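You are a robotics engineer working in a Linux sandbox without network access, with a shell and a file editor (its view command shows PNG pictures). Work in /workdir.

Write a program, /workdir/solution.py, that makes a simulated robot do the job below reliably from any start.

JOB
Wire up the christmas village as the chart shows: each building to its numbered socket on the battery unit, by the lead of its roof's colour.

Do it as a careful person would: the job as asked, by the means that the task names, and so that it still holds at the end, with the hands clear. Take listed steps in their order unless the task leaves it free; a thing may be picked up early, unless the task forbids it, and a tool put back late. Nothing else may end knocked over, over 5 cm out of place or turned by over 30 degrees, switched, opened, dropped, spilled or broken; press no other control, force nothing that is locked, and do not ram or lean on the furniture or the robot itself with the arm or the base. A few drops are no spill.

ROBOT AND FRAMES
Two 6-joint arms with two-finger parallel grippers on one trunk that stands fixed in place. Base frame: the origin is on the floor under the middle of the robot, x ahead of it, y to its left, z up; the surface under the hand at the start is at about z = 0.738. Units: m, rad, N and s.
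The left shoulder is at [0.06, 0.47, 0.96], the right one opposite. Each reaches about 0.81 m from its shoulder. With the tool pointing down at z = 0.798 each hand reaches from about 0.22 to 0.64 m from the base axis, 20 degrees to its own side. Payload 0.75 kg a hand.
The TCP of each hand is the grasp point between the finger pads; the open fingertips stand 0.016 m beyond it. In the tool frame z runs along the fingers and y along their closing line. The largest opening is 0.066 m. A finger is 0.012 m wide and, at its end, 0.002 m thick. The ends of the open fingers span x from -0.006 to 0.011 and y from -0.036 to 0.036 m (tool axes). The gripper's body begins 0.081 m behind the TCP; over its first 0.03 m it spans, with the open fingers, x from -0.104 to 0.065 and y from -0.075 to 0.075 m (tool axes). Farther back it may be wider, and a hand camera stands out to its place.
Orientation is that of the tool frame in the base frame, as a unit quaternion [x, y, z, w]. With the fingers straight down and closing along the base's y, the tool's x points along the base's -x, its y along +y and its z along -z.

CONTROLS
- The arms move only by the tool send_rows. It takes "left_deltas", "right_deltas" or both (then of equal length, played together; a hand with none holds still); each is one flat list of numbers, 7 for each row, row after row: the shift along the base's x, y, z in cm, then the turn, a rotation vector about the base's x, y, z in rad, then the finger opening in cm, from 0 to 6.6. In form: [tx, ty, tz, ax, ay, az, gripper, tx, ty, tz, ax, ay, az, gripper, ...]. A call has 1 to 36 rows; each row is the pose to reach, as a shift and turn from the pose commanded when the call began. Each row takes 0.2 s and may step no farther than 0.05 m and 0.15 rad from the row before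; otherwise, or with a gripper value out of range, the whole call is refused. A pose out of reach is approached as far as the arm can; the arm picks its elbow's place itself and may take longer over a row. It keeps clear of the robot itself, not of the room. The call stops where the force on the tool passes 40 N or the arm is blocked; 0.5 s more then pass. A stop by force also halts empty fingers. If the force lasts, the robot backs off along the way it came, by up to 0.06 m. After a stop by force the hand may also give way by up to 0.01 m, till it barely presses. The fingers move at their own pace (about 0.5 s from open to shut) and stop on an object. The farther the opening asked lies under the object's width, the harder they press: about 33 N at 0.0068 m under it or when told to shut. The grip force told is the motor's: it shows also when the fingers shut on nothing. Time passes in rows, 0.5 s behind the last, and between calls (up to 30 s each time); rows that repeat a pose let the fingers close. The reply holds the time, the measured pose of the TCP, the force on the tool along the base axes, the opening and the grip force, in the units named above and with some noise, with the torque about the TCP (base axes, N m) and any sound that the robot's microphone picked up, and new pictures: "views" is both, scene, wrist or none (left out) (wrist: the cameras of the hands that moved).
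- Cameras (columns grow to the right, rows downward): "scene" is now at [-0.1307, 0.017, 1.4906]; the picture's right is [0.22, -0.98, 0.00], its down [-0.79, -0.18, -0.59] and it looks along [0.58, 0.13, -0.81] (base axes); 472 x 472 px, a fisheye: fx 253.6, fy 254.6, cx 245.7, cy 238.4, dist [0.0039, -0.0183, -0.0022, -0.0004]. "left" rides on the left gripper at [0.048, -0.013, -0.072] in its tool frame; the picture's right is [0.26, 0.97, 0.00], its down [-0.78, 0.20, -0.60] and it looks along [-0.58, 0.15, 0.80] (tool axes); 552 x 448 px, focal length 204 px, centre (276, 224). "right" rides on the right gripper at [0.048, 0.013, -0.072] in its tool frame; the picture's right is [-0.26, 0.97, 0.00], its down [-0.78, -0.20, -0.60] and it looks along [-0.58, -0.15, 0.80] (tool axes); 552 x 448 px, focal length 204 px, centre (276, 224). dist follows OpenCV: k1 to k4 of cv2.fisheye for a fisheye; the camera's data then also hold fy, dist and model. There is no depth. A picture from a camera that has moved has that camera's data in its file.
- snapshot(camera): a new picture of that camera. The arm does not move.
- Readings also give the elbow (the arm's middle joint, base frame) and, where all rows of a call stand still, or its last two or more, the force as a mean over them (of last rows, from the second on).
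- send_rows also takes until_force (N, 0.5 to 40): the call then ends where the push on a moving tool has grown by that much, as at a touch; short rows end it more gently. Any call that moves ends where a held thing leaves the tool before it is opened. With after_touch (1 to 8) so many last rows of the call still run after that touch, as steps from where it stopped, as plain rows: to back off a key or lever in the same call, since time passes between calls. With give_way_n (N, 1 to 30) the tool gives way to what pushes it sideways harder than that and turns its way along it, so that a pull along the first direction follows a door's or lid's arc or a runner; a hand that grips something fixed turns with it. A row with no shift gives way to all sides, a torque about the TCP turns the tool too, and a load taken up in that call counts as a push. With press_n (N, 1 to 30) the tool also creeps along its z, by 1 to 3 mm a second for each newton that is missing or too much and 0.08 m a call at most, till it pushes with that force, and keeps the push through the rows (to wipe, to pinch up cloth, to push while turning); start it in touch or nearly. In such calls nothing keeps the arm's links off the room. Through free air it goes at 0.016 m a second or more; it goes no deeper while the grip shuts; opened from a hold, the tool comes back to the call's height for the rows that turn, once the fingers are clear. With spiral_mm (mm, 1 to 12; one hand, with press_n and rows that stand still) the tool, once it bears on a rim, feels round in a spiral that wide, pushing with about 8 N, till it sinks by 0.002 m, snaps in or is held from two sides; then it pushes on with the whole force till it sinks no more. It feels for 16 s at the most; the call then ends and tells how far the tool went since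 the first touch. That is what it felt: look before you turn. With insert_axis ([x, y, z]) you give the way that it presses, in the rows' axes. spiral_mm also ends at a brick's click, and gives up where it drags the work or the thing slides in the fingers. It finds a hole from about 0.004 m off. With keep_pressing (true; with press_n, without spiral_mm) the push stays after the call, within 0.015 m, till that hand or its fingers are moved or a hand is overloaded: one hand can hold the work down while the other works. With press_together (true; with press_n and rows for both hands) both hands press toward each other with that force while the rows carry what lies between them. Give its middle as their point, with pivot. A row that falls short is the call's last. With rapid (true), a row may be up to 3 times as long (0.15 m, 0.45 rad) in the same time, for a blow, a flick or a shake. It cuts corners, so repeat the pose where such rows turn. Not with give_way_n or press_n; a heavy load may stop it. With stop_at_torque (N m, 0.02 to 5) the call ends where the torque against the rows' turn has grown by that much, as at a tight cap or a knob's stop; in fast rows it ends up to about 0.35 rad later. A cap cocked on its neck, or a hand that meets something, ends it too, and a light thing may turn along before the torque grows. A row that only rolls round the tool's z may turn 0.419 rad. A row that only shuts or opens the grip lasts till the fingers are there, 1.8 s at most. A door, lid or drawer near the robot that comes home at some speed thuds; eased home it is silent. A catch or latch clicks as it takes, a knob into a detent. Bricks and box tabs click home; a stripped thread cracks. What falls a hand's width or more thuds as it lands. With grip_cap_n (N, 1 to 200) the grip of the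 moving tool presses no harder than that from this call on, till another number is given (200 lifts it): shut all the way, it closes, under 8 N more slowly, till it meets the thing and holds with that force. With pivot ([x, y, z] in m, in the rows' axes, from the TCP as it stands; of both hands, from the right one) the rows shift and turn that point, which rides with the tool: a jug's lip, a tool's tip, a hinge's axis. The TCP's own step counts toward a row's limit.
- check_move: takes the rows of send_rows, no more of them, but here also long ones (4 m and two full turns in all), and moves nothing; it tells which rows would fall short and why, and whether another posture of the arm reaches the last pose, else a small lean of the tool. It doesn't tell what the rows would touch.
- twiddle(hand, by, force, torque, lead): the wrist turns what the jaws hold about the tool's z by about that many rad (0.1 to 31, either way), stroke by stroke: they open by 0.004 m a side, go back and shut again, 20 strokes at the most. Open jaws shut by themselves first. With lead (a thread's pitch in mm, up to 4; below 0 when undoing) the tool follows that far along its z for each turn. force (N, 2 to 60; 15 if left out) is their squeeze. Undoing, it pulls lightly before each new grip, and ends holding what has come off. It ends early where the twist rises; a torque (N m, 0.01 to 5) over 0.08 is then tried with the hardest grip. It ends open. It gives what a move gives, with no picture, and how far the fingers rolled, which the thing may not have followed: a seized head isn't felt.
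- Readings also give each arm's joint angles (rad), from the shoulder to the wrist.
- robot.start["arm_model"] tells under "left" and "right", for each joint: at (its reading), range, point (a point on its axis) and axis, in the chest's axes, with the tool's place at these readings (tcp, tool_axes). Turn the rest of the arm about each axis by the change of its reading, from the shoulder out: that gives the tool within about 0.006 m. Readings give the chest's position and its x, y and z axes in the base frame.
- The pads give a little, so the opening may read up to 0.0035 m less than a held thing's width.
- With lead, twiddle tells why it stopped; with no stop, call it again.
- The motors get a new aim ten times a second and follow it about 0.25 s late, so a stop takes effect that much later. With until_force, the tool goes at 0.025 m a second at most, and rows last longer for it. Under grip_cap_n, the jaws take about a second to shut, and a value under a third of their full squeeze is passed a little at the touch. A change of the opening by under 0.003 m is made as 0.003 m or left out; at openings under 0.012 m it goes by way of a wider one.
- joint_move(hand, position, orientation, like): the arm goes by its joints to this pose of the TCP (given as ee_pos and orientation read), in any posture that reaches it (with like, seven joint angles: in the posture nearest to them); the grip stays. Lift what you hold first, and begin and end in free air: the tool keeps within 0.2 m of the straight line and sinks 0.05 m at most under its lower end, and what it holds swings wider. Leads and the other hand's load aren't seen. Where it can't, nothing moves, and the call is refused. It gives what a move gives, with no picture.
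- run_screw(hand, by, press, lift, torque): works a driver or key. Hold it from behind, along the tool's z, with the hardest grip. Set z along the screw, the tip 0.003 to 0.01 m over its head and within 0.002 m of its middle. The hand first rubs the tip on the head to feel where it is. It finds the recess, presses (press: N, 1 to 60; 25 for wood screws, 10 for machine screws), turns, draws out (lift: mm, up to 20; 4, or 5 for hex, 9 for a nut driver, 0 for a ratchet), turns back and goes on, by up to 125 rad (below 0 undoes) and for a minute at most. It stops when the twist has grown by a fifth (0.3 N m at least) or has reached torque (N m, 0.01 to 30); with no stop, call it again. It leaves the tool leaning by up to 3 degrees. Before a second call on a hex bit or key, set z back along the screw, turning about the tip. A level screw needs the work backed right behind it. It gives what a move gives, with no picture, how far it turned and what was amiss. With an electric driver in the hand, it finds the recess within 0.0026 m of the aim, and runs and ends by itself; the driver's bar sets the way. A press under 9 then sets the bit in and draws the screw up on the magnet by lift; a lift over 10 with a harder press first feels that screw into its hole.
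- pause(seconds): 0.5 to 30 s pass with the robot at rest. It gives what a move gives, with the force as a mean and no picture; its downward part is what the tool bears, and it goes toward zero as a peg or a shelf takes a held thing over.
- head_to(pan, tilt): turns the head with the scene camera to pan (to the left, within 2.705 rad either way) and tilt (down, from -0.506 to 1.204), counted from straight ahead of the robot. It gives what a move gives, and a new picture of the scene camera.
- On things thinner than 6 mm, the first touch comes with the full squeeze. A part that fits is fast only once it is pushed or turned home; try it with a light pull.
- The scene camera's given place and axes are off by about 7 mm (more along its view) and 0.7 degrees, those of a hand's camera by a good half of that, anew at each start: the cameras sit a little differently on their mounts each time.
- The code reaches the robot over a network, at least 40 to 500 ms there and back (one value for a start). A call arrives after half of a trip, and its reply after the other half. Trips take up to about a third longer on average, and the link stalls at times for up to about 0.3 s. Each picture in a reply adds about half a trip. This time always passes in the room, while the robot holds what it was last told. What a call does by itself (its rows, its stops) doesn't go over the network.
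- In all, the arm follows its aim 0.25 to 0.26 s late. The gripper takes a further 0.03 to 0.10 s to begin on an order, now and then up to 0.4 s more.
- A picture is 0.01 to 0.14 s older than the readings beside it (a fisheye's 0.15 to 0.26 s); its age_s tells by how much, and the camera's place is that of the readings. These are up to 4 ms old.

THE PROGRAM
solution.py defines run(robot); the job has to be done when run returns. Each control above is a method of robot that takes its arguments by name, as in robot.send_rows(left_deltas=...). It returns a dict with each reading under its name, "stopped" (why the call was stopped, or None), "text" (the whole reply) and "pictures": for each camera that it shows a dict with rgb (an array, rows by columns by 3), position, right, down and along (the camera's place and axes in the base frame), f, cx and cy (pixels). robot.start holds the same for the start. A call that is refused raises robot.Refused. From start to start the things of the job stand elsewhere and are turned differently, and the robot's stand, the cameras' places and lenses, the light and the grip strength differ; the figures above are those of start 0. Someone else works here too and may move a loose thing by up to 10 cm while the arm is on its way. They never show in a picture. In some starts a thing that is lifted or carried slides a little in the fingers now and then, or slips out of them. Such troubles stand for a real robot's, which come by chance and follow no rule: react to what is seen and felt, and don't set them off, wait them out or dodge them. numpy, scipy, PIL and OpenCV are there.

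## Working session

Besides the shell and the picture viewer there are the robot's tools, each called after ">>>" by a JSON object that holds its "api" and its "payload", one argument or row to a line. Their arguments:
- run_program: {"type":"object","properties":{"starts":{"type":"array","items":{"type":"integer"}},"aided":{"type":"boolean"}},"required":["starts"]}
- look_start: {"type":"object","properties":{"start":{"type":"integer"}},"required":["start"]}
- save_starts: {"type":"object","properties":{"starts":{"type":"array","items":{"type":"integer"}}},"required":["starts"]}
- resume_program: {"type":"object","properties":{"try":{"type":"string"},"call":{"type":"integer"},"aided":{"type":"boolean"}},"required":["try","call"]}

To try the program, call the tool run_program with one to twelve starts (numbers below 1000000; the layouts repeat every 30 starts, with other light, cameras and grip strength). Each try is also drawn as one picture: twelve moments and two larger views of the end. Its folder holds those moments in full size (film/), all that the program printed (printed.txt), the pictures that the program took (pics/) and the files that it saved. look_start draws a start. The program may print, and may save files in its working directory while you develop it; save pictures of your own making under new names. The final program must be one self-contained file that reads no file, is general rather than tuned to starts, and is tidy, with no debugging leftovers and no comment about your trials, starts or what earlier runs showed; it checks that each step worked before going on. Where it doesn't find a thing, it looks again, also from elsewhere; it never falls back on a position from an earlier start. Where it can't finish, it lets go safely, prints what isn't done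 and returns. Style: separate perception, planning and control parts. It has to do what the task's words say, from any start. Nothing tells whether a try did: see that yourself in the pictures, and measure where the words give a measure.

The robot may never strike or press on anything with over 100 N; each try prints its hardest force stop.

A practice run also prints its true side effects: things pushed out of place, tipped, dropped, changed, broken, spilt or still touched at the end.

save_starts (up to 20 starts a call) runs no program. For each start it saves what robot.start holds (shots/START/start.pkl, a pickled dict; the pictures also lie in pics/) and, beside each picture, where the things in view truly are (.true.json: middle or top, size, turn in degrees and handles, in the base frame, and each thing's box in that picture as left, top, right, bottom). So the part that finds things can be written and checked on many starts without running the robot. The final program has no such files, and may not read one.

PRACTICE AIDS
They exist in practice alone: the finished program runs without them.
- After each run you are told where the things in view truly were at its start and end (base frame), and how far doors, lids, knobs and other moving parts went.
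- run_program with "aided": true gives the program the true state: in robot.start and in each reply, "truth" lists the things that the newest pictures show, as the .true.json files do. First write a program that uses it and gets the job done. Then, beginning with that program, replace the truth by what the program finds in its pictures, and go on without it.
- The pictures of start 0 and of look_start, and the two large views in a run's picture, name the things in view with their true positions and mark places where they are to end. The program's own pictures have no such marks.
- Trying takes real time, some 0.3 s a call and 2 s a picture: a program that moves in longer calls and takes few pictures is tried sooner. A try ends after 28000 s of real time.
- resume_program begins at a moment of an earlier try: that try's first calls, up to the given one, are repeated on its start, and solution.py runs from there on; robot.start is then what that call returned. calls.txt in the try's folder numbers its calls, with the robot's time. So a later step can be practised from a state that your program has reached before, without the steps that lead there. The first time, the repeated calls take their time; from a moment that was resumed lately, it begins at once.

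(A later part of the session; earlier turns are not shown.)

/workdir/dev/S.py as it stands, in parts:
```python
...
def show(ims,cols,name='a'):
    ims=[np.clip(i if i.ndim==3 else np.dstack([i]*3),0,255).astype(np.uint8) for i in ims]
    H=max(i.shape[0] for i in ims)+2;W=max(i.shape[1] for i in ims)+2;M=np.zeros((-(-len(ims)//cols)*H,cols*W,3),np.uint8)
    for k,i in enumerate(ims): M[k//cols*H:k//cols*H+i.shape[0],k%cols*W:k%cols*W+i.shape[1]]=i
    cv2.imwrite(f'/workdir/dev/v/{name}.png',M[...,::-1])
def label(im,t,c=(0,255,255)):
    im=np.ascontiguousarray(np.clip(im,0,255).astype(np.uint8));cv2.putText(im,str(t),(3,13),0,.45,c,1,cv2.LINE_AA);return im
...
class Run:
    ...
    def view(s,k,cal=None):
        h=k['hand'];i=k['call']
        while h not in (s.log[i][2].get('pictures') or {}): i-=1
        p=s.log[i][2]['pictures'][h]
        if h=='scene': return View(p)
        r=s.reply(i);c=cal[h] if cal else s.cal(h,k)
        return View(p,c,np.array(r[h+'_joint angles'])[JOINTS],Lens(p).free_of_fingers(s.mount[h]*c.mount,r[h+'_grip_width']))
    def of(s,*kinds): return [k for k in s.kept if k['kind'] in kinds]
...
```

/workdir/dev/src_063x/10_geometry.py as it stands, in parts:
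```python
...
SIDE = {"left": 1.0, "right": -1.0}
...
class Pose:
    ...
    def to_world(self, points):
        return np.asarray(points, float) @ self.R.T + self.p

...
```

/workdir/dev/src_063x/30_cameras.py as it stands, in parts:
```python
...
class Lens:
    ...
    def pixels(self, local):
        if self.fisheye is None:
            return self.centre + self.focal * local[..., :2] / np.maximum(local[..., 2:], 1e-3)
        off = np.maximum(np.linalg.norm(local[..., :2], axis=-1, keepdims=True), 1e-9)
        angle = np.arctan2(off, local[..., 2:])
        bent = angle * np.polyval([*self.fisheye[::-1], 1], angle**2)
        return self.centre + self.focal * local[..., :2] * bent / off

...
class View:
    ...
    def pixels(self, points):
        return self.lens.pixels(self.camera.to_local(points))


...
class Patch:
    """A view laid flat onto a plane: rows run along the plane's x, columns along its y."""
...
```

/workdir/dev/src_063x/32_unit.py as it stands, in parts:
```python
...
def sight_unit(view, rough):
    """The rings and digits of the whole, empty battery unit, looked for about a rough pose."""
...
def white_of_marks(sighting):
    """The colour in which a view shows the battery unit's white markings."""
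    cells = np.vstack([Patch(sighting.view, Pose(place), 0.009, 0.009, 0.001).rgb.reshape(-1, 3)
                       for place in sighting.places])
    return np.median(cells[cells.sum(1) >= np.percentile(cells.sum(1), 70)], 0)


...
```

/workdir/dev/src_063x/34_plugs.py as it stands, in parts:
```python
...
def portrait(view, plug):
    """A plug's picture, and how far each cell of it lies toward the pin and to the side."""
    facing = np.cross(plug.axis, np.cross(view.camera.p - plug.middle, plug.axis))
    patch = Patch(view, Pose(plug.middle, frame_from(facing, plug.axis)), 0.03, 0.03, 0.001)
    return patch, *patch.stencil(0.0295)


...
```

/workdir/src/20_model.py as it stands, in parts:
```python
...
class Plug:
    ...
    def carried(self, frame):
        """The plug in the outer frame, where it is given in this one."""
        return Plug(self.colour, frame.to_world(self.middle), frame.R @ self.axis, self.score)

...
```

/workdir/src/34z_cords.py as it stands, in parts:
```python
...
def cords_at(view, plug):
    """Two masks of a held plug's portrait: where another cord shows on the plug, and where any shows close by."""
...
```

>>> {"api": "run_program", "payload": {
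  "starts": [2,5,8,10,12,23]
}}

```text
start 2: the program ran to its end; ended at 744 s after 484 calls; force stops 0; side effects: none; picture: runs/065_start2/film.png
truly, at the start (base frame, m): red lead middle [0.239, 0.278, 0.714]; red plug middle [0.289, 0.131, 0.736], turned -151.0 degrees; red plug middle [0.323, 0.15, 0.736], turned -151.0 degrees; blue lead middle [0.423, 0.413, 0.732]; blue plug middle [0.393, 0.272, 0.736], turned 174.0 degrees; blue plug middle [0.431, 0.269, 0.736], turned 176.0 degrees; yellow lead middle [0.494, 0.394, 0.732]; yellow plug middle [0.484, 0.25, 0.736], turned -173.0 degrees; yellow plug middle [0.521, 0.252, 0.736], turned -172.0 degrees; green lead middle [0.327, -0.264, 0.732]; green plug middle [0.305, -0.122, 0.736], turned 2.0 degrees; green plug middle [0.342, -0.121, 0.736], turned 2.0 degrees; orange lead middle [0.47, -0.257, 0.732]; orange plug middle [0.443, -0.115, 0.736], turned 3.0 degrees; orange plug middle [0.481, -0.113, 0.736], turned 3.0 degrees; purple lead middle [0.556, -0.269, 0.732]
truly, at the end (base frame, m): red lead middle [0.239, 0.278, 0.714]; blue lead middle [0.417, 0.412, 0.732]; blue plug middle [0.393, 0.272, 0.736], turned 174.0 degrees; blue plug middle [0.428, 0.267, 0.736], turned -173.0 degrees; yellow lead middle [0.491, 0.424, 0.732]; yellow plug middle [0.483, 0.256, 0.736], turned -178.0 degrees; yellow plug middle [0.508, 0.315, 0.736], turned 177.0 degrees; green lead middle [0.302, -0.307, 0.731]; green plug middle [0.304, -0.123, 0.736], turned 3.0 degrees; green plug middle [0.365, -0.242, 0.736], turned 15.0 degrees; orange lead middle [0.498, -0.263, 0.733]; orange plug middle [0.454, -0.183, 0.737], turned 75.0 degrees; orange plug middle [0.503, -0.12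, 0.736], turned -22.0 degrees; purple lead middle [0.495, -0.28, 0.734]; purple plug middle [0.519, -0.115, 0.736], turned 0.0 degrees; purple plug middle [0.411, -0.182, 0.737], turned -29.0 degrees

start 5: the program ran to its end; ended at 720 s after 477 calls; force stops 0; side effects: none; picture: runs/065_start5/film.png
truly, at the start (base frame, m): red lead middle [0.359, 0.335, 0.749]; red plug middle [0.294, 0.189, 0.752], turned 169.0 degrees; red plug middle [0.335, 0.177, 0.752], turned 164.0 degrees; blue lead middle [0.292, 0.226, 0.748]; blue plug middle [0.301, 0.083, 0.752], turned -170.0 degrees; blue plug middle [0.339, 0.09, 0.752], turned -170.0 degrees; yellow lead middle [0.449, 0.351, 0.748]; yellow plug middle [0.461, 0.208, 0.752], turned -168.0 degrees; yellow plug middle [0.498, 0.215, 0.752], turned -168.0 degrees; green lead middle [0.382, -0.359, 0.748]; green plug middle [0.333, -0.223, 0.752], turned 13.0 degrees; green plug middle [0.369, -0.216, 0.752], turned 13.0 degrees; orange lead middle [0.446, -0.34, 0.748]; orange plug middle [0.417, -0.199, 0.752], turned 3.0 degrees; orange plug middle [0.454, -0.196, 0.752], turned 3.0 degrees; purple lead middle [0.558, -0.335, 0.748]
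truly, at the end (base frame, m): red lead middle [0.372, 0.34, 0.749]; red plug middle [0.294, 0.189, 0.752], turned 169.0 degrees; red plug middle [0.333, 0.208, 0.752], turned 127.0 degrees; blue lead middle [0.292, 0.226, 0.748]; yellow lead middle [0.446, 0.359, 0.75]; yellow plug middle [0.366, 0.226, 0.753], turned 158.0 degrees; yellow plug middle [0.497, 0.215, 0.752], turned -168.0 degrees; green lead middle [0.468, -0.399, 0.75]; green plug middle [0.361, -0.265, 0.752], turned 16.0 degrees; green plug middle [0.445, -0.309, 0.752], turned 29.0 degrees; orange lead middle [0.484, -0.387, 0.748]; orange plug middle [0.361, -0.351, 0.752], turned 34.0 degrees; orange plug middle [0.484, -0.202, 0.752], turned -19.0 degrees; purple lead middle [0.545, -0.35, 0.748]; purple plug middle [0.5, -0.188, 0.752], turned 14.0 degrees; purple plug middle [0.454, -0.239, 0.752], turned 24.0 degrees

start 8: the program ran to its end; ended at 823 s after 490 calls; force stops 0; side effects: none; picture: runs/065_start8/film.png
truly, at the start (base frame, m): red lead middle [0.274, 0.247, 0.743]; red plug middle [0.23, 0.094, 0.747], turned 171.0 degrees; red plug middle [0.267, 0.088, 0.747], turned 171.0 degrees; blue lead middle [0.412, 0.334, 0.743]; blue plug middle [0.353, 0.202, 0.747], turned 162.0 degrees; blue plug middle [0.389, 0.191, 0.747], turned 162.0 degrees; yellow lead middle [0.463, 0.358, 0.743]; yellow plug middle [0.439, 0.218, 0.747], turned 173.0 degrees; yellow plug middle [0.475, 0.212, 0.747], turned 178.0 degrees; green lead middle [0.268, -0.276, 0.743]; green plug middle [0.244, -0.134, 0.747], turned 2.0 degrees; green plug middle [0.282, -0.133, 0.747], turned 2.0 degrees; orange lead middle [0.378, -0.37, 0.743]; orange plug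 middle [0.366, -0.227, 0.747], turned -3.0 degrees; orange plug middle [0.404, -0.229, 0.747], turned -3.0 degrees; purple lead middle [0.465, -0.378, 0.743]
truly, at the end (base frame, m): red lead middle [0.274, 0.247, 0.743]; blue lead middle [0.401, 0.347, 0.745]; blue plug middle [0.362, 0.202, 0.747], turned 167.0 degrees; blue plug middle [0.367, 0.312, 0.747], turned 1.0 degrees; yellow lead middle [0.436, 0.395, 0.746]; yellow plug middle [0.442, 0.253, 0.747], turned 178.0 degrees; yellow plug middle [0.377, 0.266, 0.752], turned 157.0 degrees; green lead middle [0.272, -0.325, 0.745]; green plug middle [0.419, -0.292, 0.749], turned -23.0 degrees; orange lead middle [0.417, -0.393, 0.744]; orange plug middle [0.391, -0.245, 0.747], turned -38.0 degrees; orange plug middle [0.392, -0.329, 0.747], turned 28.0 degrees; purple lead middle [0.428, -0.397, 0.744]; purple plug middle [0.445, -0.236, 0.747], turned 12.0 degrees; purple plug middle [0.305, -0.285, 0.747], turned 40.0 degrees; model bakery middle [0.598, 0.337, 0.796], turned -82.0 degrees

start 10: the program ran to its end; ended at 799 s after 516 calls; force stops 0; side effects: none; picture: runs/065_start10/film.png
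truly, at the start (base frame, m): red lead middle [0.385, 0.411, 0.738]; red plug middle [0.272, 0.3, 0.741], turned 143.0 degrees; red plug middle [0.302, 0.276, 0.741], turned 138.0 degrees; blue lead middle [0.352, 0.394, 0.738]; blue plug middle [0.351, 0.247, 0.741], turned -176.0 degrees; blue plug middle [0.417, 0.263, 0.741], turned -166.0 degrees; yellow lead middle [0.506, 0.437, 0.737]; yellow plug middle [0.468, 0.305, 0.741], turned 155.0 degrees; yellow plug middle [0.501, 0.29, 0.741], turned 155.0 degrees; green lead middle [0.333, -0.229, 0.739]; green plug middle [0.28, -0.093, 0.741], turned 13.0 degrees; green plug middle [0.315, -0.088, 0.741], turned 10.0 degrees; orange lead middle [0.308, -0.232, 0.738]; orange plug middle [0.382, -0.109, 0.741], turned -33.0 degrees; orange plug middle [0.412, -0.132, 0.741], turned -35.0 degrees; purple lead middle [0.481, -0.28, 0.737]
truly, at the end (base frame, m): red lead middle [0.384, 0.417, 0.738]; red plug middle [0.273, 0.304, 0.741], turned 145.0 degrees; red plug middle [0.304, 0.279, 0.741], turned 142.0 degrees; blue lead middle [0.382, 0.408, 0.746]; blue plug middle [0.35, 0.247, 0.741], turned -176.0 degrees; blue plug middle [0.383, 0.339, 0.747], turned 155.0 degrees; yellow lead middle [0.46, 0.445, 0.738]; yellow plug middle [0.422, 0.316, 0.741], turned 174.0 degrees; yellow plug middle [0.501, 0.291, 0.741], turned 168.0 degrees; green lead middle [0.327, -0.243, 0.744]; green plug middle [0.405, -0.199, 0.741], turned 170.0 degrees; orange lead middle [0.325, -0.248, 0.738]; orange plug middle [0.385, -0.134, 0.742], turned -6.0 degrees; orange plug middle [0.41, -0.133, 0.741], turned -39.0 degrees; purple lead middle [0.427, -0.294, 0.739]; purple plug middle [0.454, -0.123, 0.741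], turned 0.0 degrees

start 12: the program ran to its end; ended at 849 s after 548 calls; force stops 0; side effects: none; picture: runs/065_start12/film.png
truly, at the start (base frame, m): red lead middle [0.402, 0.251, 0.752]; red plug middle [0.346, 0.109, 0.754], turned 157.0 degrees; red plug middle [0.381, 0.094, 0.754], turned 158.0 degrees; blue lead middle [0.392, 0.352, 0.75]; blue plug middle [0.403, 0.208, 0.754], turned -168.0 degrees; blue plug middle [0.441, 0.216, 0.754], turned -168.0 degrees; yellow lead middle [0.483, 0.327, 0.75]; yellow plug middle [0.488, 0.183, 0.754], turned -171.0 degrees; yellow plug middle [0.524, 0.189, 0.754], turned -171.0 degrees; green lead middle [0.435, -0.247, 0.75]; green plug middle [0.339, -0.141, 0.754], turned 35.0 degrees; green plug middle [0.37, -0.117, 0.754], turned 35.0 degrees; orange lead middle [0.456, -0.364, 0.751]; orange plug middle [0.419, -0.219, 0.754], turned 10.0 degrees; orange plug middle [0.458, -0.226, 0.754], turned 12.0 degrees; purple lead middle [0.529, -0.363, 0.75]
truly, at the end (base frame, m): red lead middle [0.399, 0.253, 0.752]; red plug middle [0.346, 0.109, 0.754], turned 158.0 degrees; red plug middle [0.381, 0.096, 0.754], turned 159.0 degrees; blue lead middle [0.388, 0.357, 0.75]; blue plug middle [0.403, 0.208, 0.754], turned -168.0 degrees; blue plug middle [0.434, 0.227, 0.754], turned -169.0 degrees; yellow lead middle [0.491, 0.368, 0.75]; yellow plug middle [0.485, 0.288, 0.754], turned -146.0 degrees; yellow plug middle [0.524, 0.189, 0.754], turned -171.0 degrees; green lead middle [0.464, -0.254, 0.754]; green plug middle [0.442, -0.172, 0.754], turned 69.0 degrees; green plug middle [0.401, -0.154, 0.754], turned 53.0 degrees; orange lead middle [0.437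, -0.402, 0.751]; orange plug middle [0.446, -0.238, 0.754], turned 5.0 degrees; orange plug middle [0.399, -0.322, 0.755], turned 43.0 degrees; purple lead middle [0.53, -0.41, 0.75]

start 23: the program ran to its end; ended at 735 s after 465 calls; force stops 0; side effects: none; picture: runs/065_start23/film.png
truly, at the start (base frame, m): red lead middle [0.334, 0.209, 0.751]; red plug middle [0.278, 0.061, 0.755], turned 166.0 degrees; red plug middle [0.315, 0.052, 0.755], turned 166.0 degrees; blue lead middle [0.411, 0.28, 0.751]; blue plug middle [0.392, 0.138, 0.755], turned -180.0 degrees; blue plug middle [0.431, 0.138, 0.755], turned -180.0 degrees; yellow lead middle [0.495, 0.255, 0.751]; yellow plug middle [0.487, 0.114, 0.755], turned 176.0 degrees; yellow plug middle [0.523, 0.112, 0.755], turned 176.0 degrees; green lead middle [0.298, -0.375, 0.751]; green plug middle [0.293, -0.231, 0.755], turned -5.0 degrees; green plug middle [0.33, -0.235, 0.755], turned -5.0 degrees; orange lead middle [0.497, -0.451, 0.751]; orange plug middle [0.424, -0.322, 0.755], turned 24.0 degrees; orange plug middle [0.458, -0.32, 0.755], turned 18.0 degrees; purple lead middle [0.531, -0.472, 0.751]
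truly, at the end (base frame, m): red lead middle [0.334, 0.209, 0.751]; red plug middle [0.278, 0.061, 0.755], turned 166.0 degrees; red plug middle [0.315, 0.052, 0.755], turned 166.0 degrees; blue lead middle [0.408, 0.279, 0.751]; blue plug middle [0.393, 0.138, 0.755], turned -180.0 degrees; yellow lead middle [0.492, 0.287, 0.751]; yellow plug middle [0.446, 0.188, 0.755], turned -174.0 degrees; yellow plug middle [0.524, 0.112, 0.755], turned 178.0 degrees; green lead middle [0.326, -0.436, 0.753]; green plug middle [0.367, -0.409, 0.755], turned -140.0 degrees; green plug middle [0.347, -0.243, 0.755], turned -178.0 degrees; orange lead middle [0.47, -0.514, 0.753]; orange plug middle [0.398, -0.406, 0.755], turned 12.0 degrees; orange plug middle [0.477, -0.369, 0.755], turned -116.0 degrees; purple lead middle [0.506, -0.545, 0.752]; purple plug middle [0.491, -0.401, 0.755], turned 11.0 degrees
```

```bash
cd /workdir; for d in runs/065_*; do echo == $d; grep -E "EXPERIMENT|PICK|SUSPECT|then|REGRIP|SHED|SETBACK|CRASH|ON WALL|shut|SHOVEL" $d/notes.txt | sed -E "s/\[([0-9]+) [^]]*\] +/\1 /; s/Plug\(colour='([a-z]+)'.*/\1/; s/(shut [0-9.]+).*/\1/; s/(SHOVEL [0-9.]{3,5}).*/\1/; s/a cord has come along.*/snag/" | tr '\n' ';' | sed 's/;[0-9]* EXPERIMENT/\nEXP/g'; echo; done
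```

```text
== runs/065_start10
123 PICK right purple;134 shut 0.0104
EXP purple green;149 PICK right purple;160 shut 0.0104;163 SUSPECT [ 0 35];166 then [ 0 32];166 SUSPECT [ 0 32];169 then [ 0 34];175 REGRIP 0.0102 [2.5 0.6 5.1];178 SHED purple;187 SETBACK purple snag;194 PICK right purple;198 SHOVEL 0.032;209 shut 0.0103;212 SUSPECT [ 0 29];215 then [0 0];233 PICK right green;237 SHOVEL 0.004;249 shut 0.01;252 SUSPECT [ 0 65];255 then [0 0]
EXP green orange;268 PICK right green;272 SHOVEL 0.016;284 shut 0.0103;287 SUSPECT [ 0 89];290 then [0 3];306 PICK left yellow;317 shut 0.0101
EXP yellow blue;333 PICK left yellow;337 SHOVEL 0.04;349 shut 0.0103;367 PICK left blue;378 shut 0.01
EXP blue yellow;393 PICK left blue;405 shut 0.0099;407 SUSPECT [ 3 77];410 then [ 3 44];410 SUSPECT [ 3 44];413 then [ 3 33];419 REGRIP 0.0101 [0.7 0.1 2.8];421 SHED blue;430 SETBACK blue snag;437 PICK left blue;441 SHOVEL 0.012;451 shut 0.0103;454 SUSPECT [  0 122];457 then [ 0 39];457 SUSPECT [ 0 39];460 then [ 0 30];466 REGRIP 0.0103 [-1.3 -0.5  3.1];469 SHED blue;478 SETBACK blue snag;494 PICK left blue;501 shut 0.0103;503 SUSPECT [ 0 65];506 then [ 0 12];
== runs/065_start12
121 PICK right purple;132 shut 0.0106
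EXP purple orange;147 PICK right purple;151 SHOVEL 0.008;163 shut 0.0106;166 SUSPECT [ 0 94];169 then [ 0 59];169 SUSPECT [ 0 59];172 then [ 0 50];178 REGRIP 0.0099 [-1.6 -0.1  2.9];181 SHED purple;190 SETBACK purple snag;197 PICK right purple;201 SHOVEL 0.02;212 shut 0.0102;215 SUSPECT [ 0 60];218 then [ 0 11];232 PICK right orange;236 SHOVEL 0.008;247 shut 0.0106;250 SUSPECT [ 0 50];253 then [0 3]
EXP orange purple;266 PICK right orange;276 shut 0.0106;279 SUSPECT [  0 117];282 then [ 0 63];282 SUSPECT [ 0 63];285 then [ 0 55];291 REGRIP 0.0102 [ 0.7 -1.   3.6];294 SHED orange;303 SETBACK orange snag;310 PICK right orange;320 shut 0.0102;336 PICK right green;347 shut 0.0099
EXP green orange;362 PICK right green;366 SHOVEL 0.016;378 shut 0.0106;381 SUSPECT [22 55];384 then [22 58];384 SUSPECT [22 58];387 then [16 27];393 REGRIP 0.0102 [1.1 0.9 4.1];396 SHED green;406 SETBACK green snag;413 PICK right green;417 SHOVEL 0.032;429 shut 0.0106;432 SUSPECT [ 0 21];435 then [0 9];450 PICK left yellow;461 shut 0.0102
EXP yellow blue;477 PICK left yellow;487 shut 0.0099;490 SUSPECT [ 0 93];493 then [ 0 46];493 SUSPECT [ 0 46];496 then [ 0 28];502 REGRIP 0.0102 [-0.1  0.9  2.7];505 SHED yellow;514 SETBACK yellow snag;521 PICK left yellow;533 shut 0.0099;
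== runs/065_start2
122 PICK right purple;133 shut 0.0102
EXP purple orange;149 PICK right purple;153 SHOVEL 0.012;165 shut 0.0102;168 SUSPECT [ 0 83];171 then [ 0 47];171 SUSPECT [ 0 47];174 then [ 0 29];180 REGRIP 0.0102 [1.3 1.1 2.8];183 SHED purple;192 SETBACK purple snag;199 PICK right purple;203 SHOVEL 0.028;215 shut 0.0102;218 SUSPECT [22 45];221 then [13 27];221 SUSPECT [13 27];224 then [20 14];224 SHED purple;234 SETBACK purple snag;241 PICK right purple;252 shut 0.0099;268 PICK right orange;279 shut 0.0099
EXP orange purple;294 PICK right orange;305 shut 0.0102;323 PICK right green;334 shut 0.0102
EXP green purple;350 PICK right green;360 shut 0.0105;362 SUSPECT [ 0 73];365 then [ 0 59];365 SUSPECT [ 0 59];368 then [ 0 48];374 REGRIP 0.0105 [-1.4 -0.3  2.8];377 SHED green;386 SETBACK green snag;393 PICK right green;397 SHOVEL 0.028;408 shut 0.0102;411 SUSPECT [ 0 31];414 then [0 0];429 PICK left yellow;440 shut 0.0099
EXP yellow blue;456 PICK left yellow;460 SHOVEL 0.02;470 shut 0.0102;
== runs/065_start23
123 PICK right purple;134 shut 0.0104
EXP purple orange;150 PICK right purple;161 shut 0.0104;164 SUSPECT [  0 111];167 then [ 0 84];167 SUSPECT [ 0 84];170 then [ 0 65];176 REGRIP 0.0104 [-1.1  0.6  2.6];179 SHED purple;189 SETBACK purple snag;196 PICK right purple;200 SHOVEL 0.028;212 shut 0.0115;215 SUSPECT [ 0 86];218 then [ 0 86];218 SUSPECT [ 0 86];221 then [ 0 82];227 REGRIP 0.0104 [ 1.8 -0.4  4.3];230 SHED purple;239 SETBACK purple snag;246 PICK right purple;257 shut 0.0104;260 SUSPECT [ 0 56];263 then [0 4];278 PICK right orange;289 shut 0.0104
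EXP orange purple;305 PICK right orange;309 SHOVEL 0.012;321 shut 0.0104;324 SUSPECT [ 0 20];327 then [0 0];342 PICK right green;353 shut 0.01
EXP green orange;369 PICK right green;373 SHOVEL 0.024;384 shut 0.0104;387 SUSPECT [ 0 39];390 then [0 0];406 PICK left yellow;418 shut 0.0104
EXP yellow blue;434 PICK left yellow;446 shut 0.0104;448 SUSPECT [ 0 53];451 then [ 0 22];451 SUSPECT [ 0 22];454 then [0 0];
== runs/065_start5
120 PICK right purple;130 shut 0.0102
EXP purple orange;145 PICK right purple;149 SHOVEL 0.008;161 shut 0.0099;164 SUSPECT [ 0 77];167 then [ 0 26];167 SUSPECT [ 0 26];170 then [0 8];185 PICK right orange;196 shut 0.0099
EXP orange green;212 PICK right orange;216 SHOVEL 0.032;228 shut 0.0105;231 SUSPECT [ 0 69];234 then [ 0 44];234 SUSPECT [ 0 44];237 then [ 0 40];243 REGRIP 0.0099 [ 0.8 -1.1  2.9];246 SHED orange;255 SETBACK orange snag;262 PICK right orange;266 SHOVEL 0.012;277 shut 0.0105;280 SUSPECT [ 0 32];283 then [ 0 26];283 SUSPECT [ 0 26];286 then [ 0 23];292 REGRIP 0.0105 [-1.2  0.2  1.7];295 SHED orange;305 SETBACK orange snag;312 PICK right orange;316 SHOVEL 0.02;328 shut 0.0105;331 SUSPECT [ 0 30];334 then [ 0 23];334 SUSPECT [ 0 23];337 then [ 0 21];343 REGRIP 0.0105 [-1.1 -0.7  3.4];346 SHED orange;355 SETBACK orange snag;362 PICK right green;373 shut 0.0102
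EXP green purple;388 PICK right green;392 SHOVEL 0.012;403 shut 0.0102;422 PICK left yellow;434 shut 0.0102
EXP yellow red;450 PICK left yellow;461 shut 0.0102;463 SUSPECT [ 4 52];466 then [ 0 14];
== runs/065_start8
116 PICK right purple;127 shut 0.0101
EXP purple orange;143 PICK right purple;147 SHOVEL 0.012;159 shut 0.0105;162 SUSPECT [  0 113];165 then [ 0 57];165 SUSPECT [ 0 57];168 then [ 0 50];174 REGRIP 0.0105 [-0.4 -0.2  2.9];177 SHED purple;186 SETBACK purple snag;193 PICK right purple;204 shut 0.0101;207 SUSPECT [ 0 21];210 then [0 3];225 PICK right orange;236 shut 0.0101
EXP orange purple;253 PICK right orange;257 SHOVEL 0.012;269 shut 0.0101;272 SUSPECT [ 0 70];275 then [ 0 11];290 PICK right green;302 shut 0.0101
EXP green orange;317 PICK right green;328 shut 0.0105;330 SUSPECT [ 0 67];333 then [ 0 57];333 SUSPECT [ 0 57];336 then [ 0 53];342 REGRIP 0.0101 [-2.   0.3  3.4];345 SHED green;354 SETBACK green snag;361 PICK right green;372 shut 0.0101;390 PICK left yellow;401 shut 0.0101
EXP yellow blue;417 PICK left yellow;429 shut 0.0101;432 SUSPECT [ 0 43];435 then [ 0 39];435 SUSPECT [ 0 39];438 then [ 0 36];444 REGRIP 0.0109 [-1.2  0.1  3.1];447 SHED yellow;456 SETBACK yellow snag;463 PICK left yellow;474 shut 0.0101;476 SUSPECT [ 0 89];479 then [0 0];
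```

```bash
cd /workdir/dev; cat > t4.py <<'P'
from S import *
def crop(R,k,w=100):
    v=R.view(k);c=v.pixels(k['pose'].to_world(k['held'].middle)).astype(int)
    im=np.pad(v.rgb,((200,200),(200,200),(0,0)))[c[1]+200-w-20:c[1]+200+w-20,c[0]+200-w:c[0]+200+w]
    return label(im,f"{R.name.split('start')[1]} {k['call']} {k['kind'][:4]}")
A,B=[],[]
for d in sorted(glob.glob(f'/workdir/runs/{sys.argv[1]}*')):
    R=Run(d);K=R.kept
    rg=[i for i,k in enumerate(K) if k['kind']=='regrip']
    for i in rg[::2]:
        A+=[crop(R,K[i-1]),crop(R,K[i+1])]
    B+=[crop(R,k) for k in R.of('result')]
show(A,8,'a')
if B: show(B,8,'b')
P
python t4.py 065
```

```text
(no output)
```

View /workdir/dev/v/a.png

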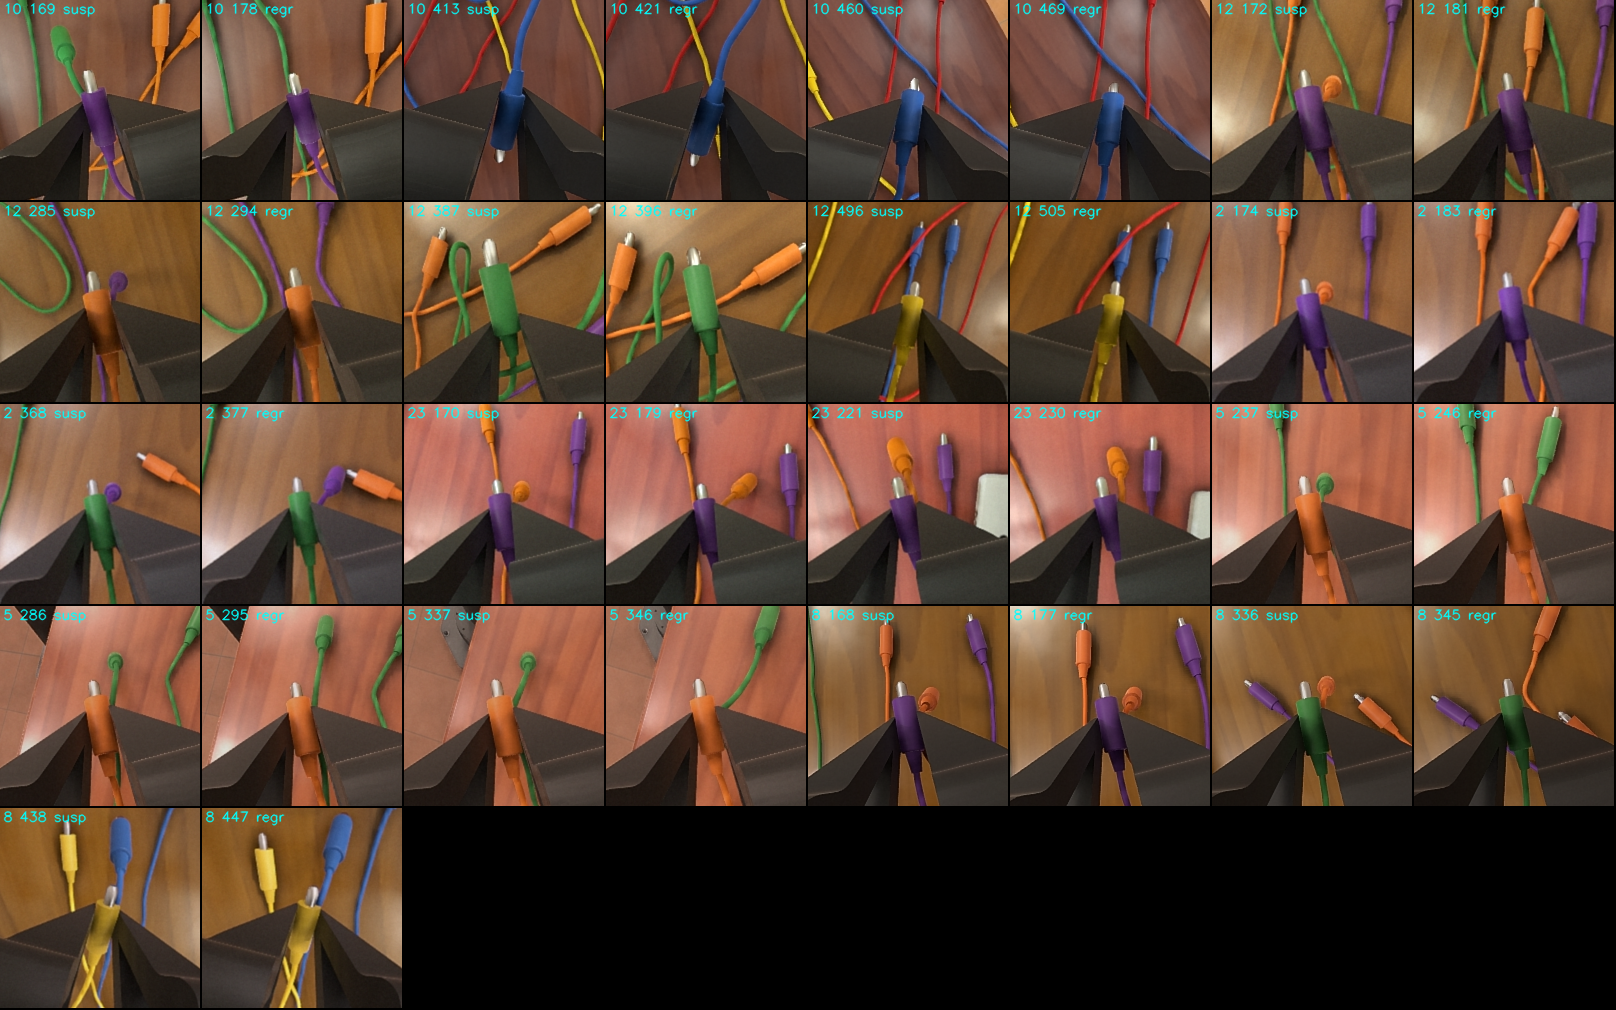

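View /workdir/dev/v/b.png

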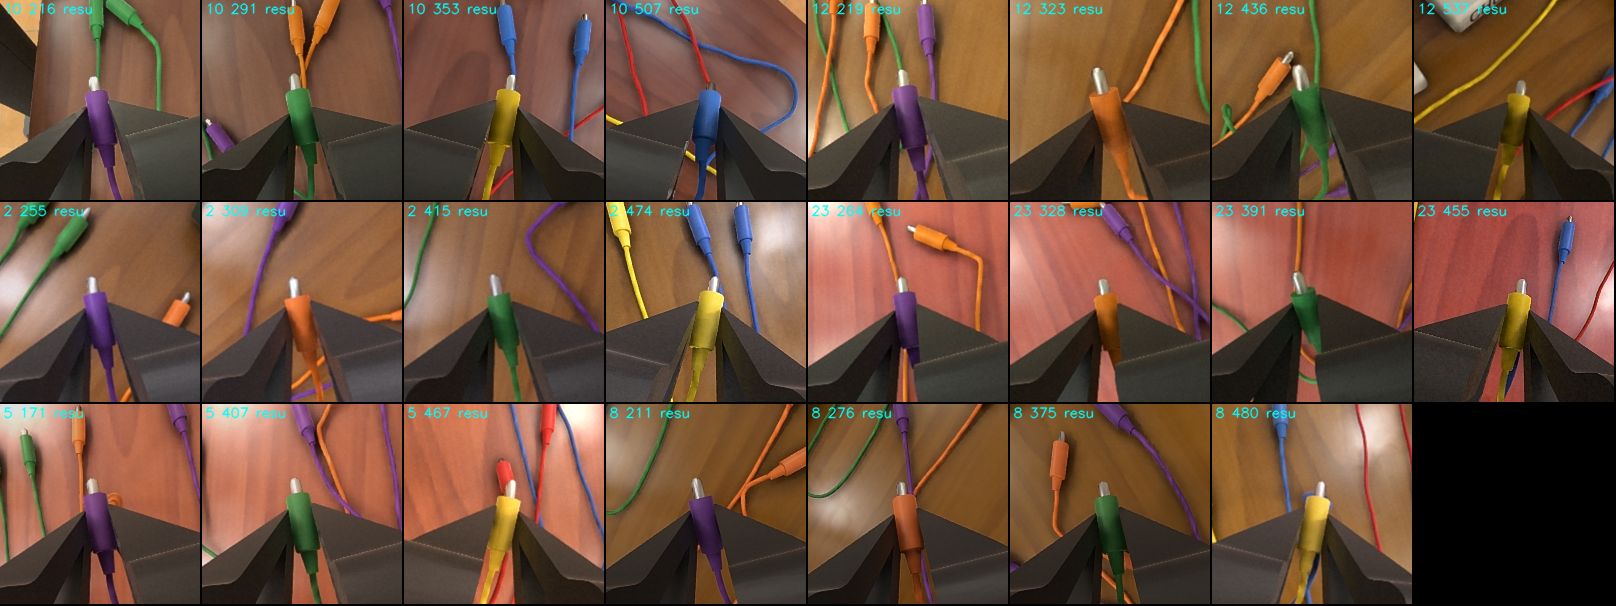

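```bash
cd /workdir/dev; cat > t5.py <<'P'
from S import *
ims=[]
for a in sys.argv[1:]:
    name,cs=a.split(':');R=Run(name);lo,hi=map(int,cs.split('-'))
    cal={h:R.cal(h) for h in SIDE};V=R.kept[-1]['village']
    for h in SIDE:
        S=[sight_unit(R.view(k,cal),V.unit) for k in R.of('cal') if k['hand']==h][:5];cal[h].white=np.median([white_of_marks(s) for s in S if s],0)
    row=[]
    for k in R.of('held','suspect','result'):
        if lo<=k['call']<=hi and len(row)<6:
            v=R.view(k,cal);pl=k['held'].carried(k['pose']);m=cords_at(v,pl);p,x,y=portrait(v,pl)
            big=Patch(v,p.plane,.04,.03,.00025).rgb[::-1,::-1]
            o=p.rgb.copy();o[m[1]]=(0,255,255);o[m[0]]=(255,0,255)
            row+=[label(255*(big/255)**.7,f"{name[9:]} {k['call']}"),label(cv2.resize(np.pad(o,((10,10),(0,0),(0,0)))[::-1,::-1],None,fx=4,fy=4,interpolation=0),m.sum((1,2)))]
    ims+=row+[np.zeros((9,9,3))]*(6-len(row))
show(ims,6)
P
python t5.py 065_start5:162-171 065_start5:461-467 065_start8:474-480 065_start2:470-474 065_start23:446-455
```

```text
(no output)
```

View /workdir/dev/v/a.png

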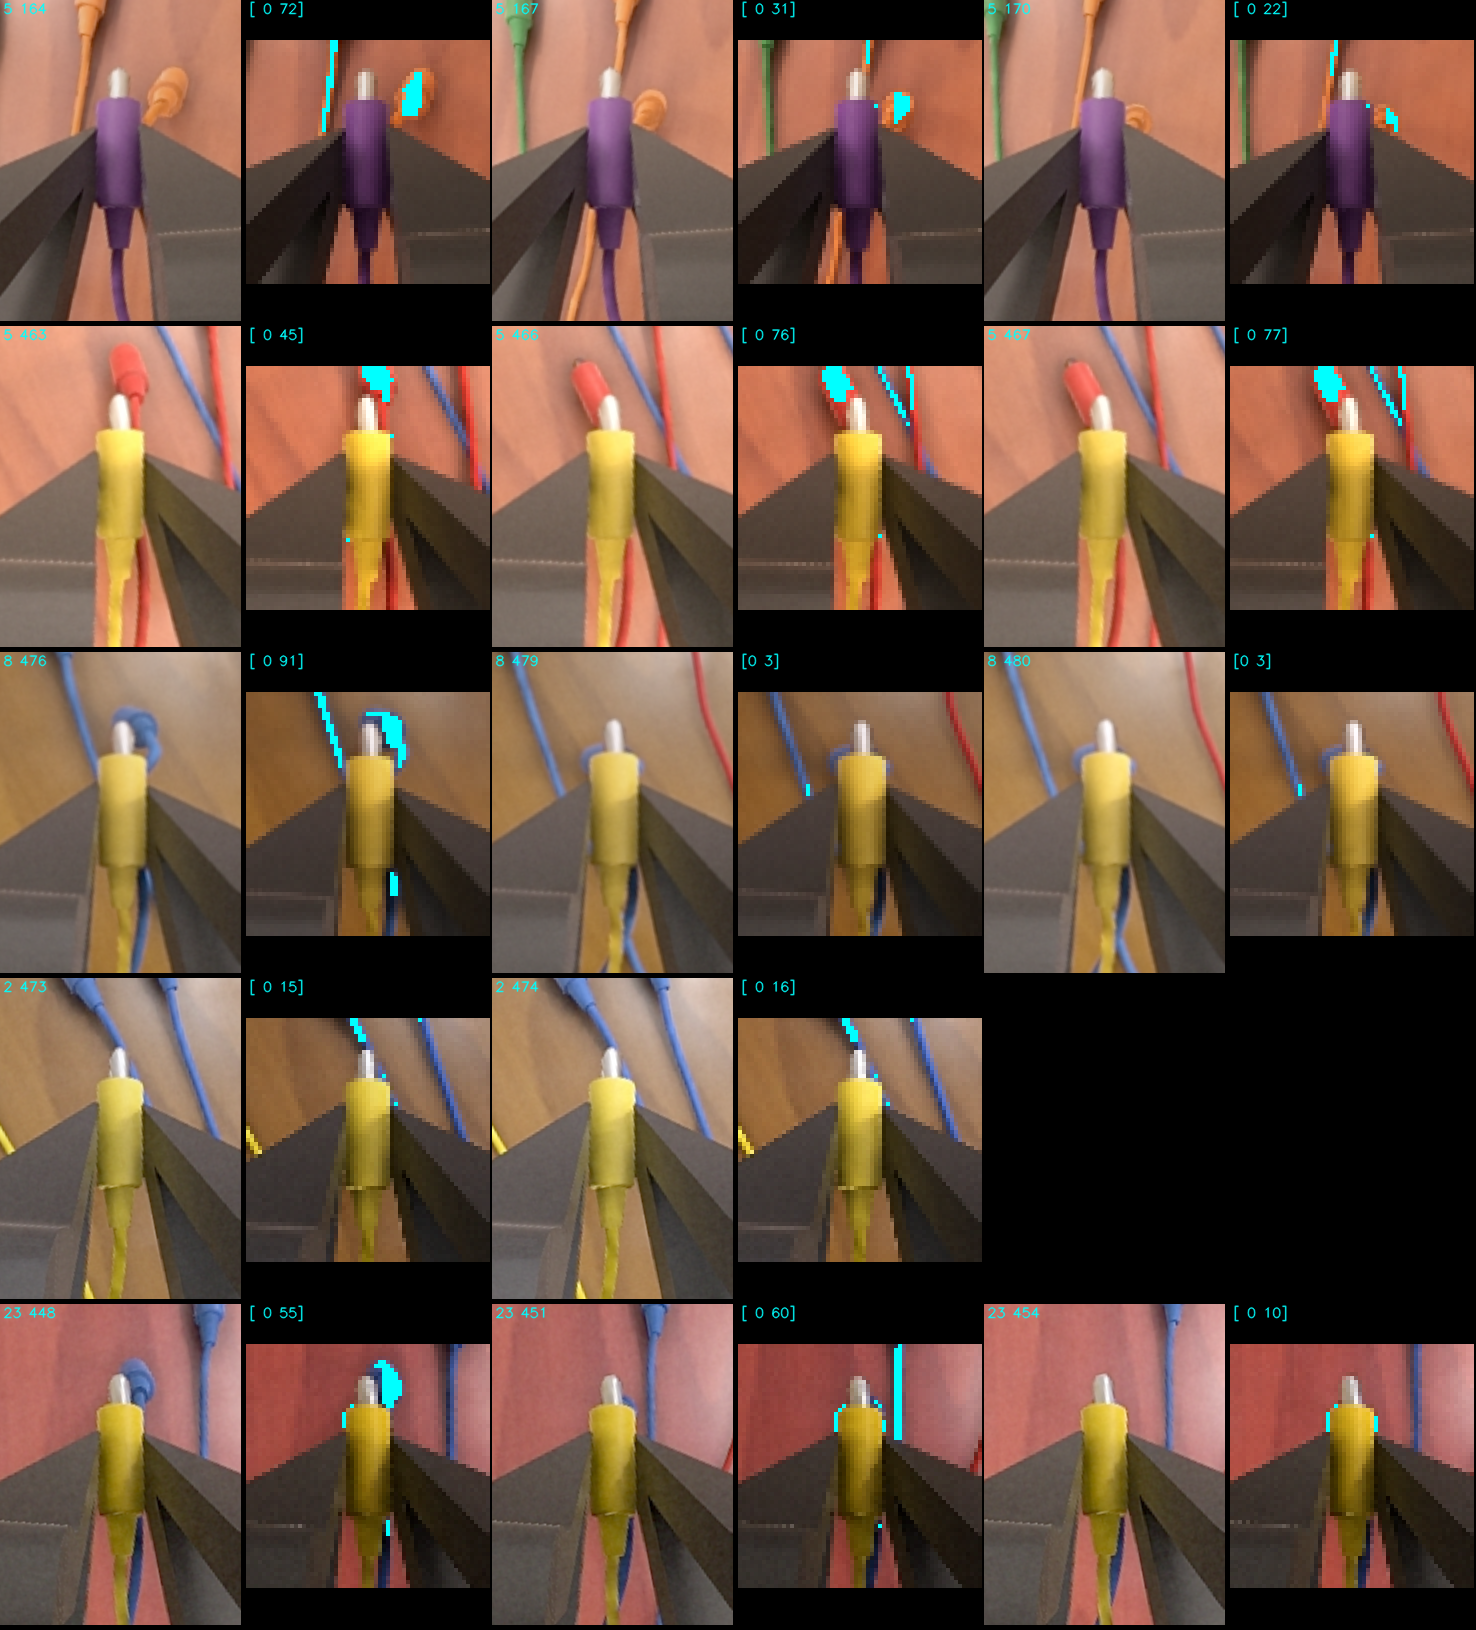

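```bash
cd /workdir/dev; for f in t1 t2 t6 t7 t8 t9; do echo "--- $f"; head -c 1500 $f.py; done; ls -la /tmp/*.pkl | grep -v white_ | head
```

```text
--- t1
from F import *
for r in names():
    try: P=Pics(r);print(r,P.survey())
    except Exception as e: print(r,repr(e))
--- t2
from F import *
def lead_masks(view,table,colours):
    radius=1.2*(view.camera.p[2]-table)
    patch=Patch(view,Pose(np.r_[view.camera.p[:2],table+.004]),radius,radius,.001)
    ratio=patch.rgb/view.white
    cords=cord_mask(patch,view.white)
    off=np.array([abs(wrap(hue(ratio)-hue(COLOURS[c]))) for c in colours])
    return patch,{c:cords&(off.argmin(0)==i)&(off[i]<.6) for i,c in enumerate(colours)}
def votes(masks,ok):
    disc=cv2.getStructuringElement(cv2.MORPH_ELLIPSE,(15,15));V={}
    for a in masks:
        m=cv2.morphologyEx((masks[a]&ok).astype(np.uint8),cv2.MORPH_OPEN,np.ones((2,2),np.uint8))
        gap=cv2.morphologyEx(cv2.dilate(m,np.ones((3,3),np.uint8)),cv2.MORPH_CLOSE,disc)>cv2.dilate(m,np.ones((3,3),np.uint8))
        for b in masks:
            if b!=a: V[b,a]=gap&masks[b]&ok
    return V
if __name__=='__main__':
  ims=[]
  for r in sys.argv[1:]:
    P=Pics(r)
    for n in P.survey():
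        v=P.view(n);cs=['red','blue','yellow'] if P.hand(n)=='left' else ['green','orange','purple']
        p,M=lead_masks(v,.74,cs);loc=P.unit.to_local(p.points);ok=(abs(loc[...,1])>.15)&(loc[...,0]<.07)|(loc[...,0]<-.07)
        V=votes(M,ok);tot={k:int(x.sum()) for k,x in V.items() if x.sum()}
        if not tot: continue
        print(r,n,tot)
        lab=p.rgb*.25
        for c in cs: lab[M[c]]=np.array(COLOURS[c])*200
        anyv=np.any(list(V.values()),0);lab[anyv]=255
        c=np.median(np.argwhere(anyv),0).astype(int);c=np.clip(c,60,len(lab)-61)
        cut=lambd--- t6
from F import *
ims=[]
for a in sys.argv[1:]:
    r,n=a.split(':');P=Pics([x for x in names() if x.endswith('t'+r)][-1]);v=P.view(int(n))
    ims.append(label(cv2.resize(np.clip(v.rgb*200/v.white,0,255)[100:360,190:370],None,fx=2.5,fy=2.5,interpolation=cv2.INTER_CUBIC),a))
show(ims,4)
--- t7
from F import *
# post-lift views: third picture of a pick = same pose as the one two before
rows=[]
for r in names():
    P=Pics(r);ns=[n for n in P.fs if n>130 and P.hand(n)!='scene'];M={n:P.meta(n) for n in ns}
    for i in range(2,len(ns)-1):
        a,b,c,d=ns[i-2:i+2]
        if b-a<=3 and 5<c-b<16 and np.linalg.norm(M[a].p-M[c].p)<.016 and M[a].p[2]-M[b].p[2]>.025 and (M[c]*MOUNT[P.hand(c)].inverse()).R[2,0]>0:
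            h=P.hand(c);v=P.view(c,.011);tool=M[c]*MOUNT[h].inverse();dip=np.arctan2(-tool.R[2,2],tool.R[2,0])
            held=max((held_plug(v,MOUNT[h],held_plug(v,MOUNT[h],Grasp(dip,0,s).held('x'))) for s in (1,-1)),key=lambda p:p.score)
            rows.append((r,c,h,held.middle,held.axis,d if d-c<=3 and np.linalg.norm(M[d].p-M[c].p)<.03 else None))
pickle.dump(rows,open('/tmp/lift.pkl','wb'));print(len(rows))
--- t8
from F import *
rows=pickle.load(open('/tmp/lift.pkl','rb'));PP={};out=[]
for r,c,h,m,ax,d in rows:
    P=PP.get(r) or PP.setdefault(r,Pics(r));v=P.view(c,.011);held=Plug('x',m,ax);pl=held.carried(v.camera*MOUNT[h].inverse());S=cords_at(v,pl)
    im=np.clip(portrait(v,pl)[0].rgb*220/v.white,0,255);mk=im*.3;mk[S[1]]=255;mk[S[0]]=(255,0,255)
    out.append((S[1].sum(),label(cv2.resize(np.hstack([im[::-1,10:51],mk[::-1,14:47]]),None,fx=2,fy=2,interpolation=cv2.INTER_NEAREST),f'{r[-3:]}:{c} {S[1].sum()}')))
n=np.array([o[0] for o in out]);print(len(n),[(t,(n>t).sum()) for t in (10,18,30,50,80)])
out=sorted([o for o in out if o[0]>18],key=lambda o:-o[0]);show([o[1] for o in out][:156],12)
--- t9
from F import *
ims=[]
for a in sys.argv[1:]:
    r,n=a.split(':');n=int(n);P=next(P for P in map(Pics,[x for x in names() if x.endswith('t'+r)]) if n in P.fs);ns=list(P.fs);i=ns.index(n)
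    for k in (i-1,i,i+1):
        v=P.view(ns[k]);ims.append(label(np.clip(v.rgb*220/v.white,0,255)[100:300,205:355],f'{r}:{ns[k]}'))
show(ims,12)
-rw-r--r-- 1 agent agent 5772723 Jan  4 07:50 /tmp/X.pkl
-rw-r--r-- 1 agent agent   89059 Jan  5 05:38 /tmp/lift.pkl
-rw-r--r-- 1 agent agent  303190 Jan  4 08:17 /tmp/push.pkl
-rw-r--r-- 1 agent agent    2108 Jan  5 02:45 /tmp/ref.pkl
```

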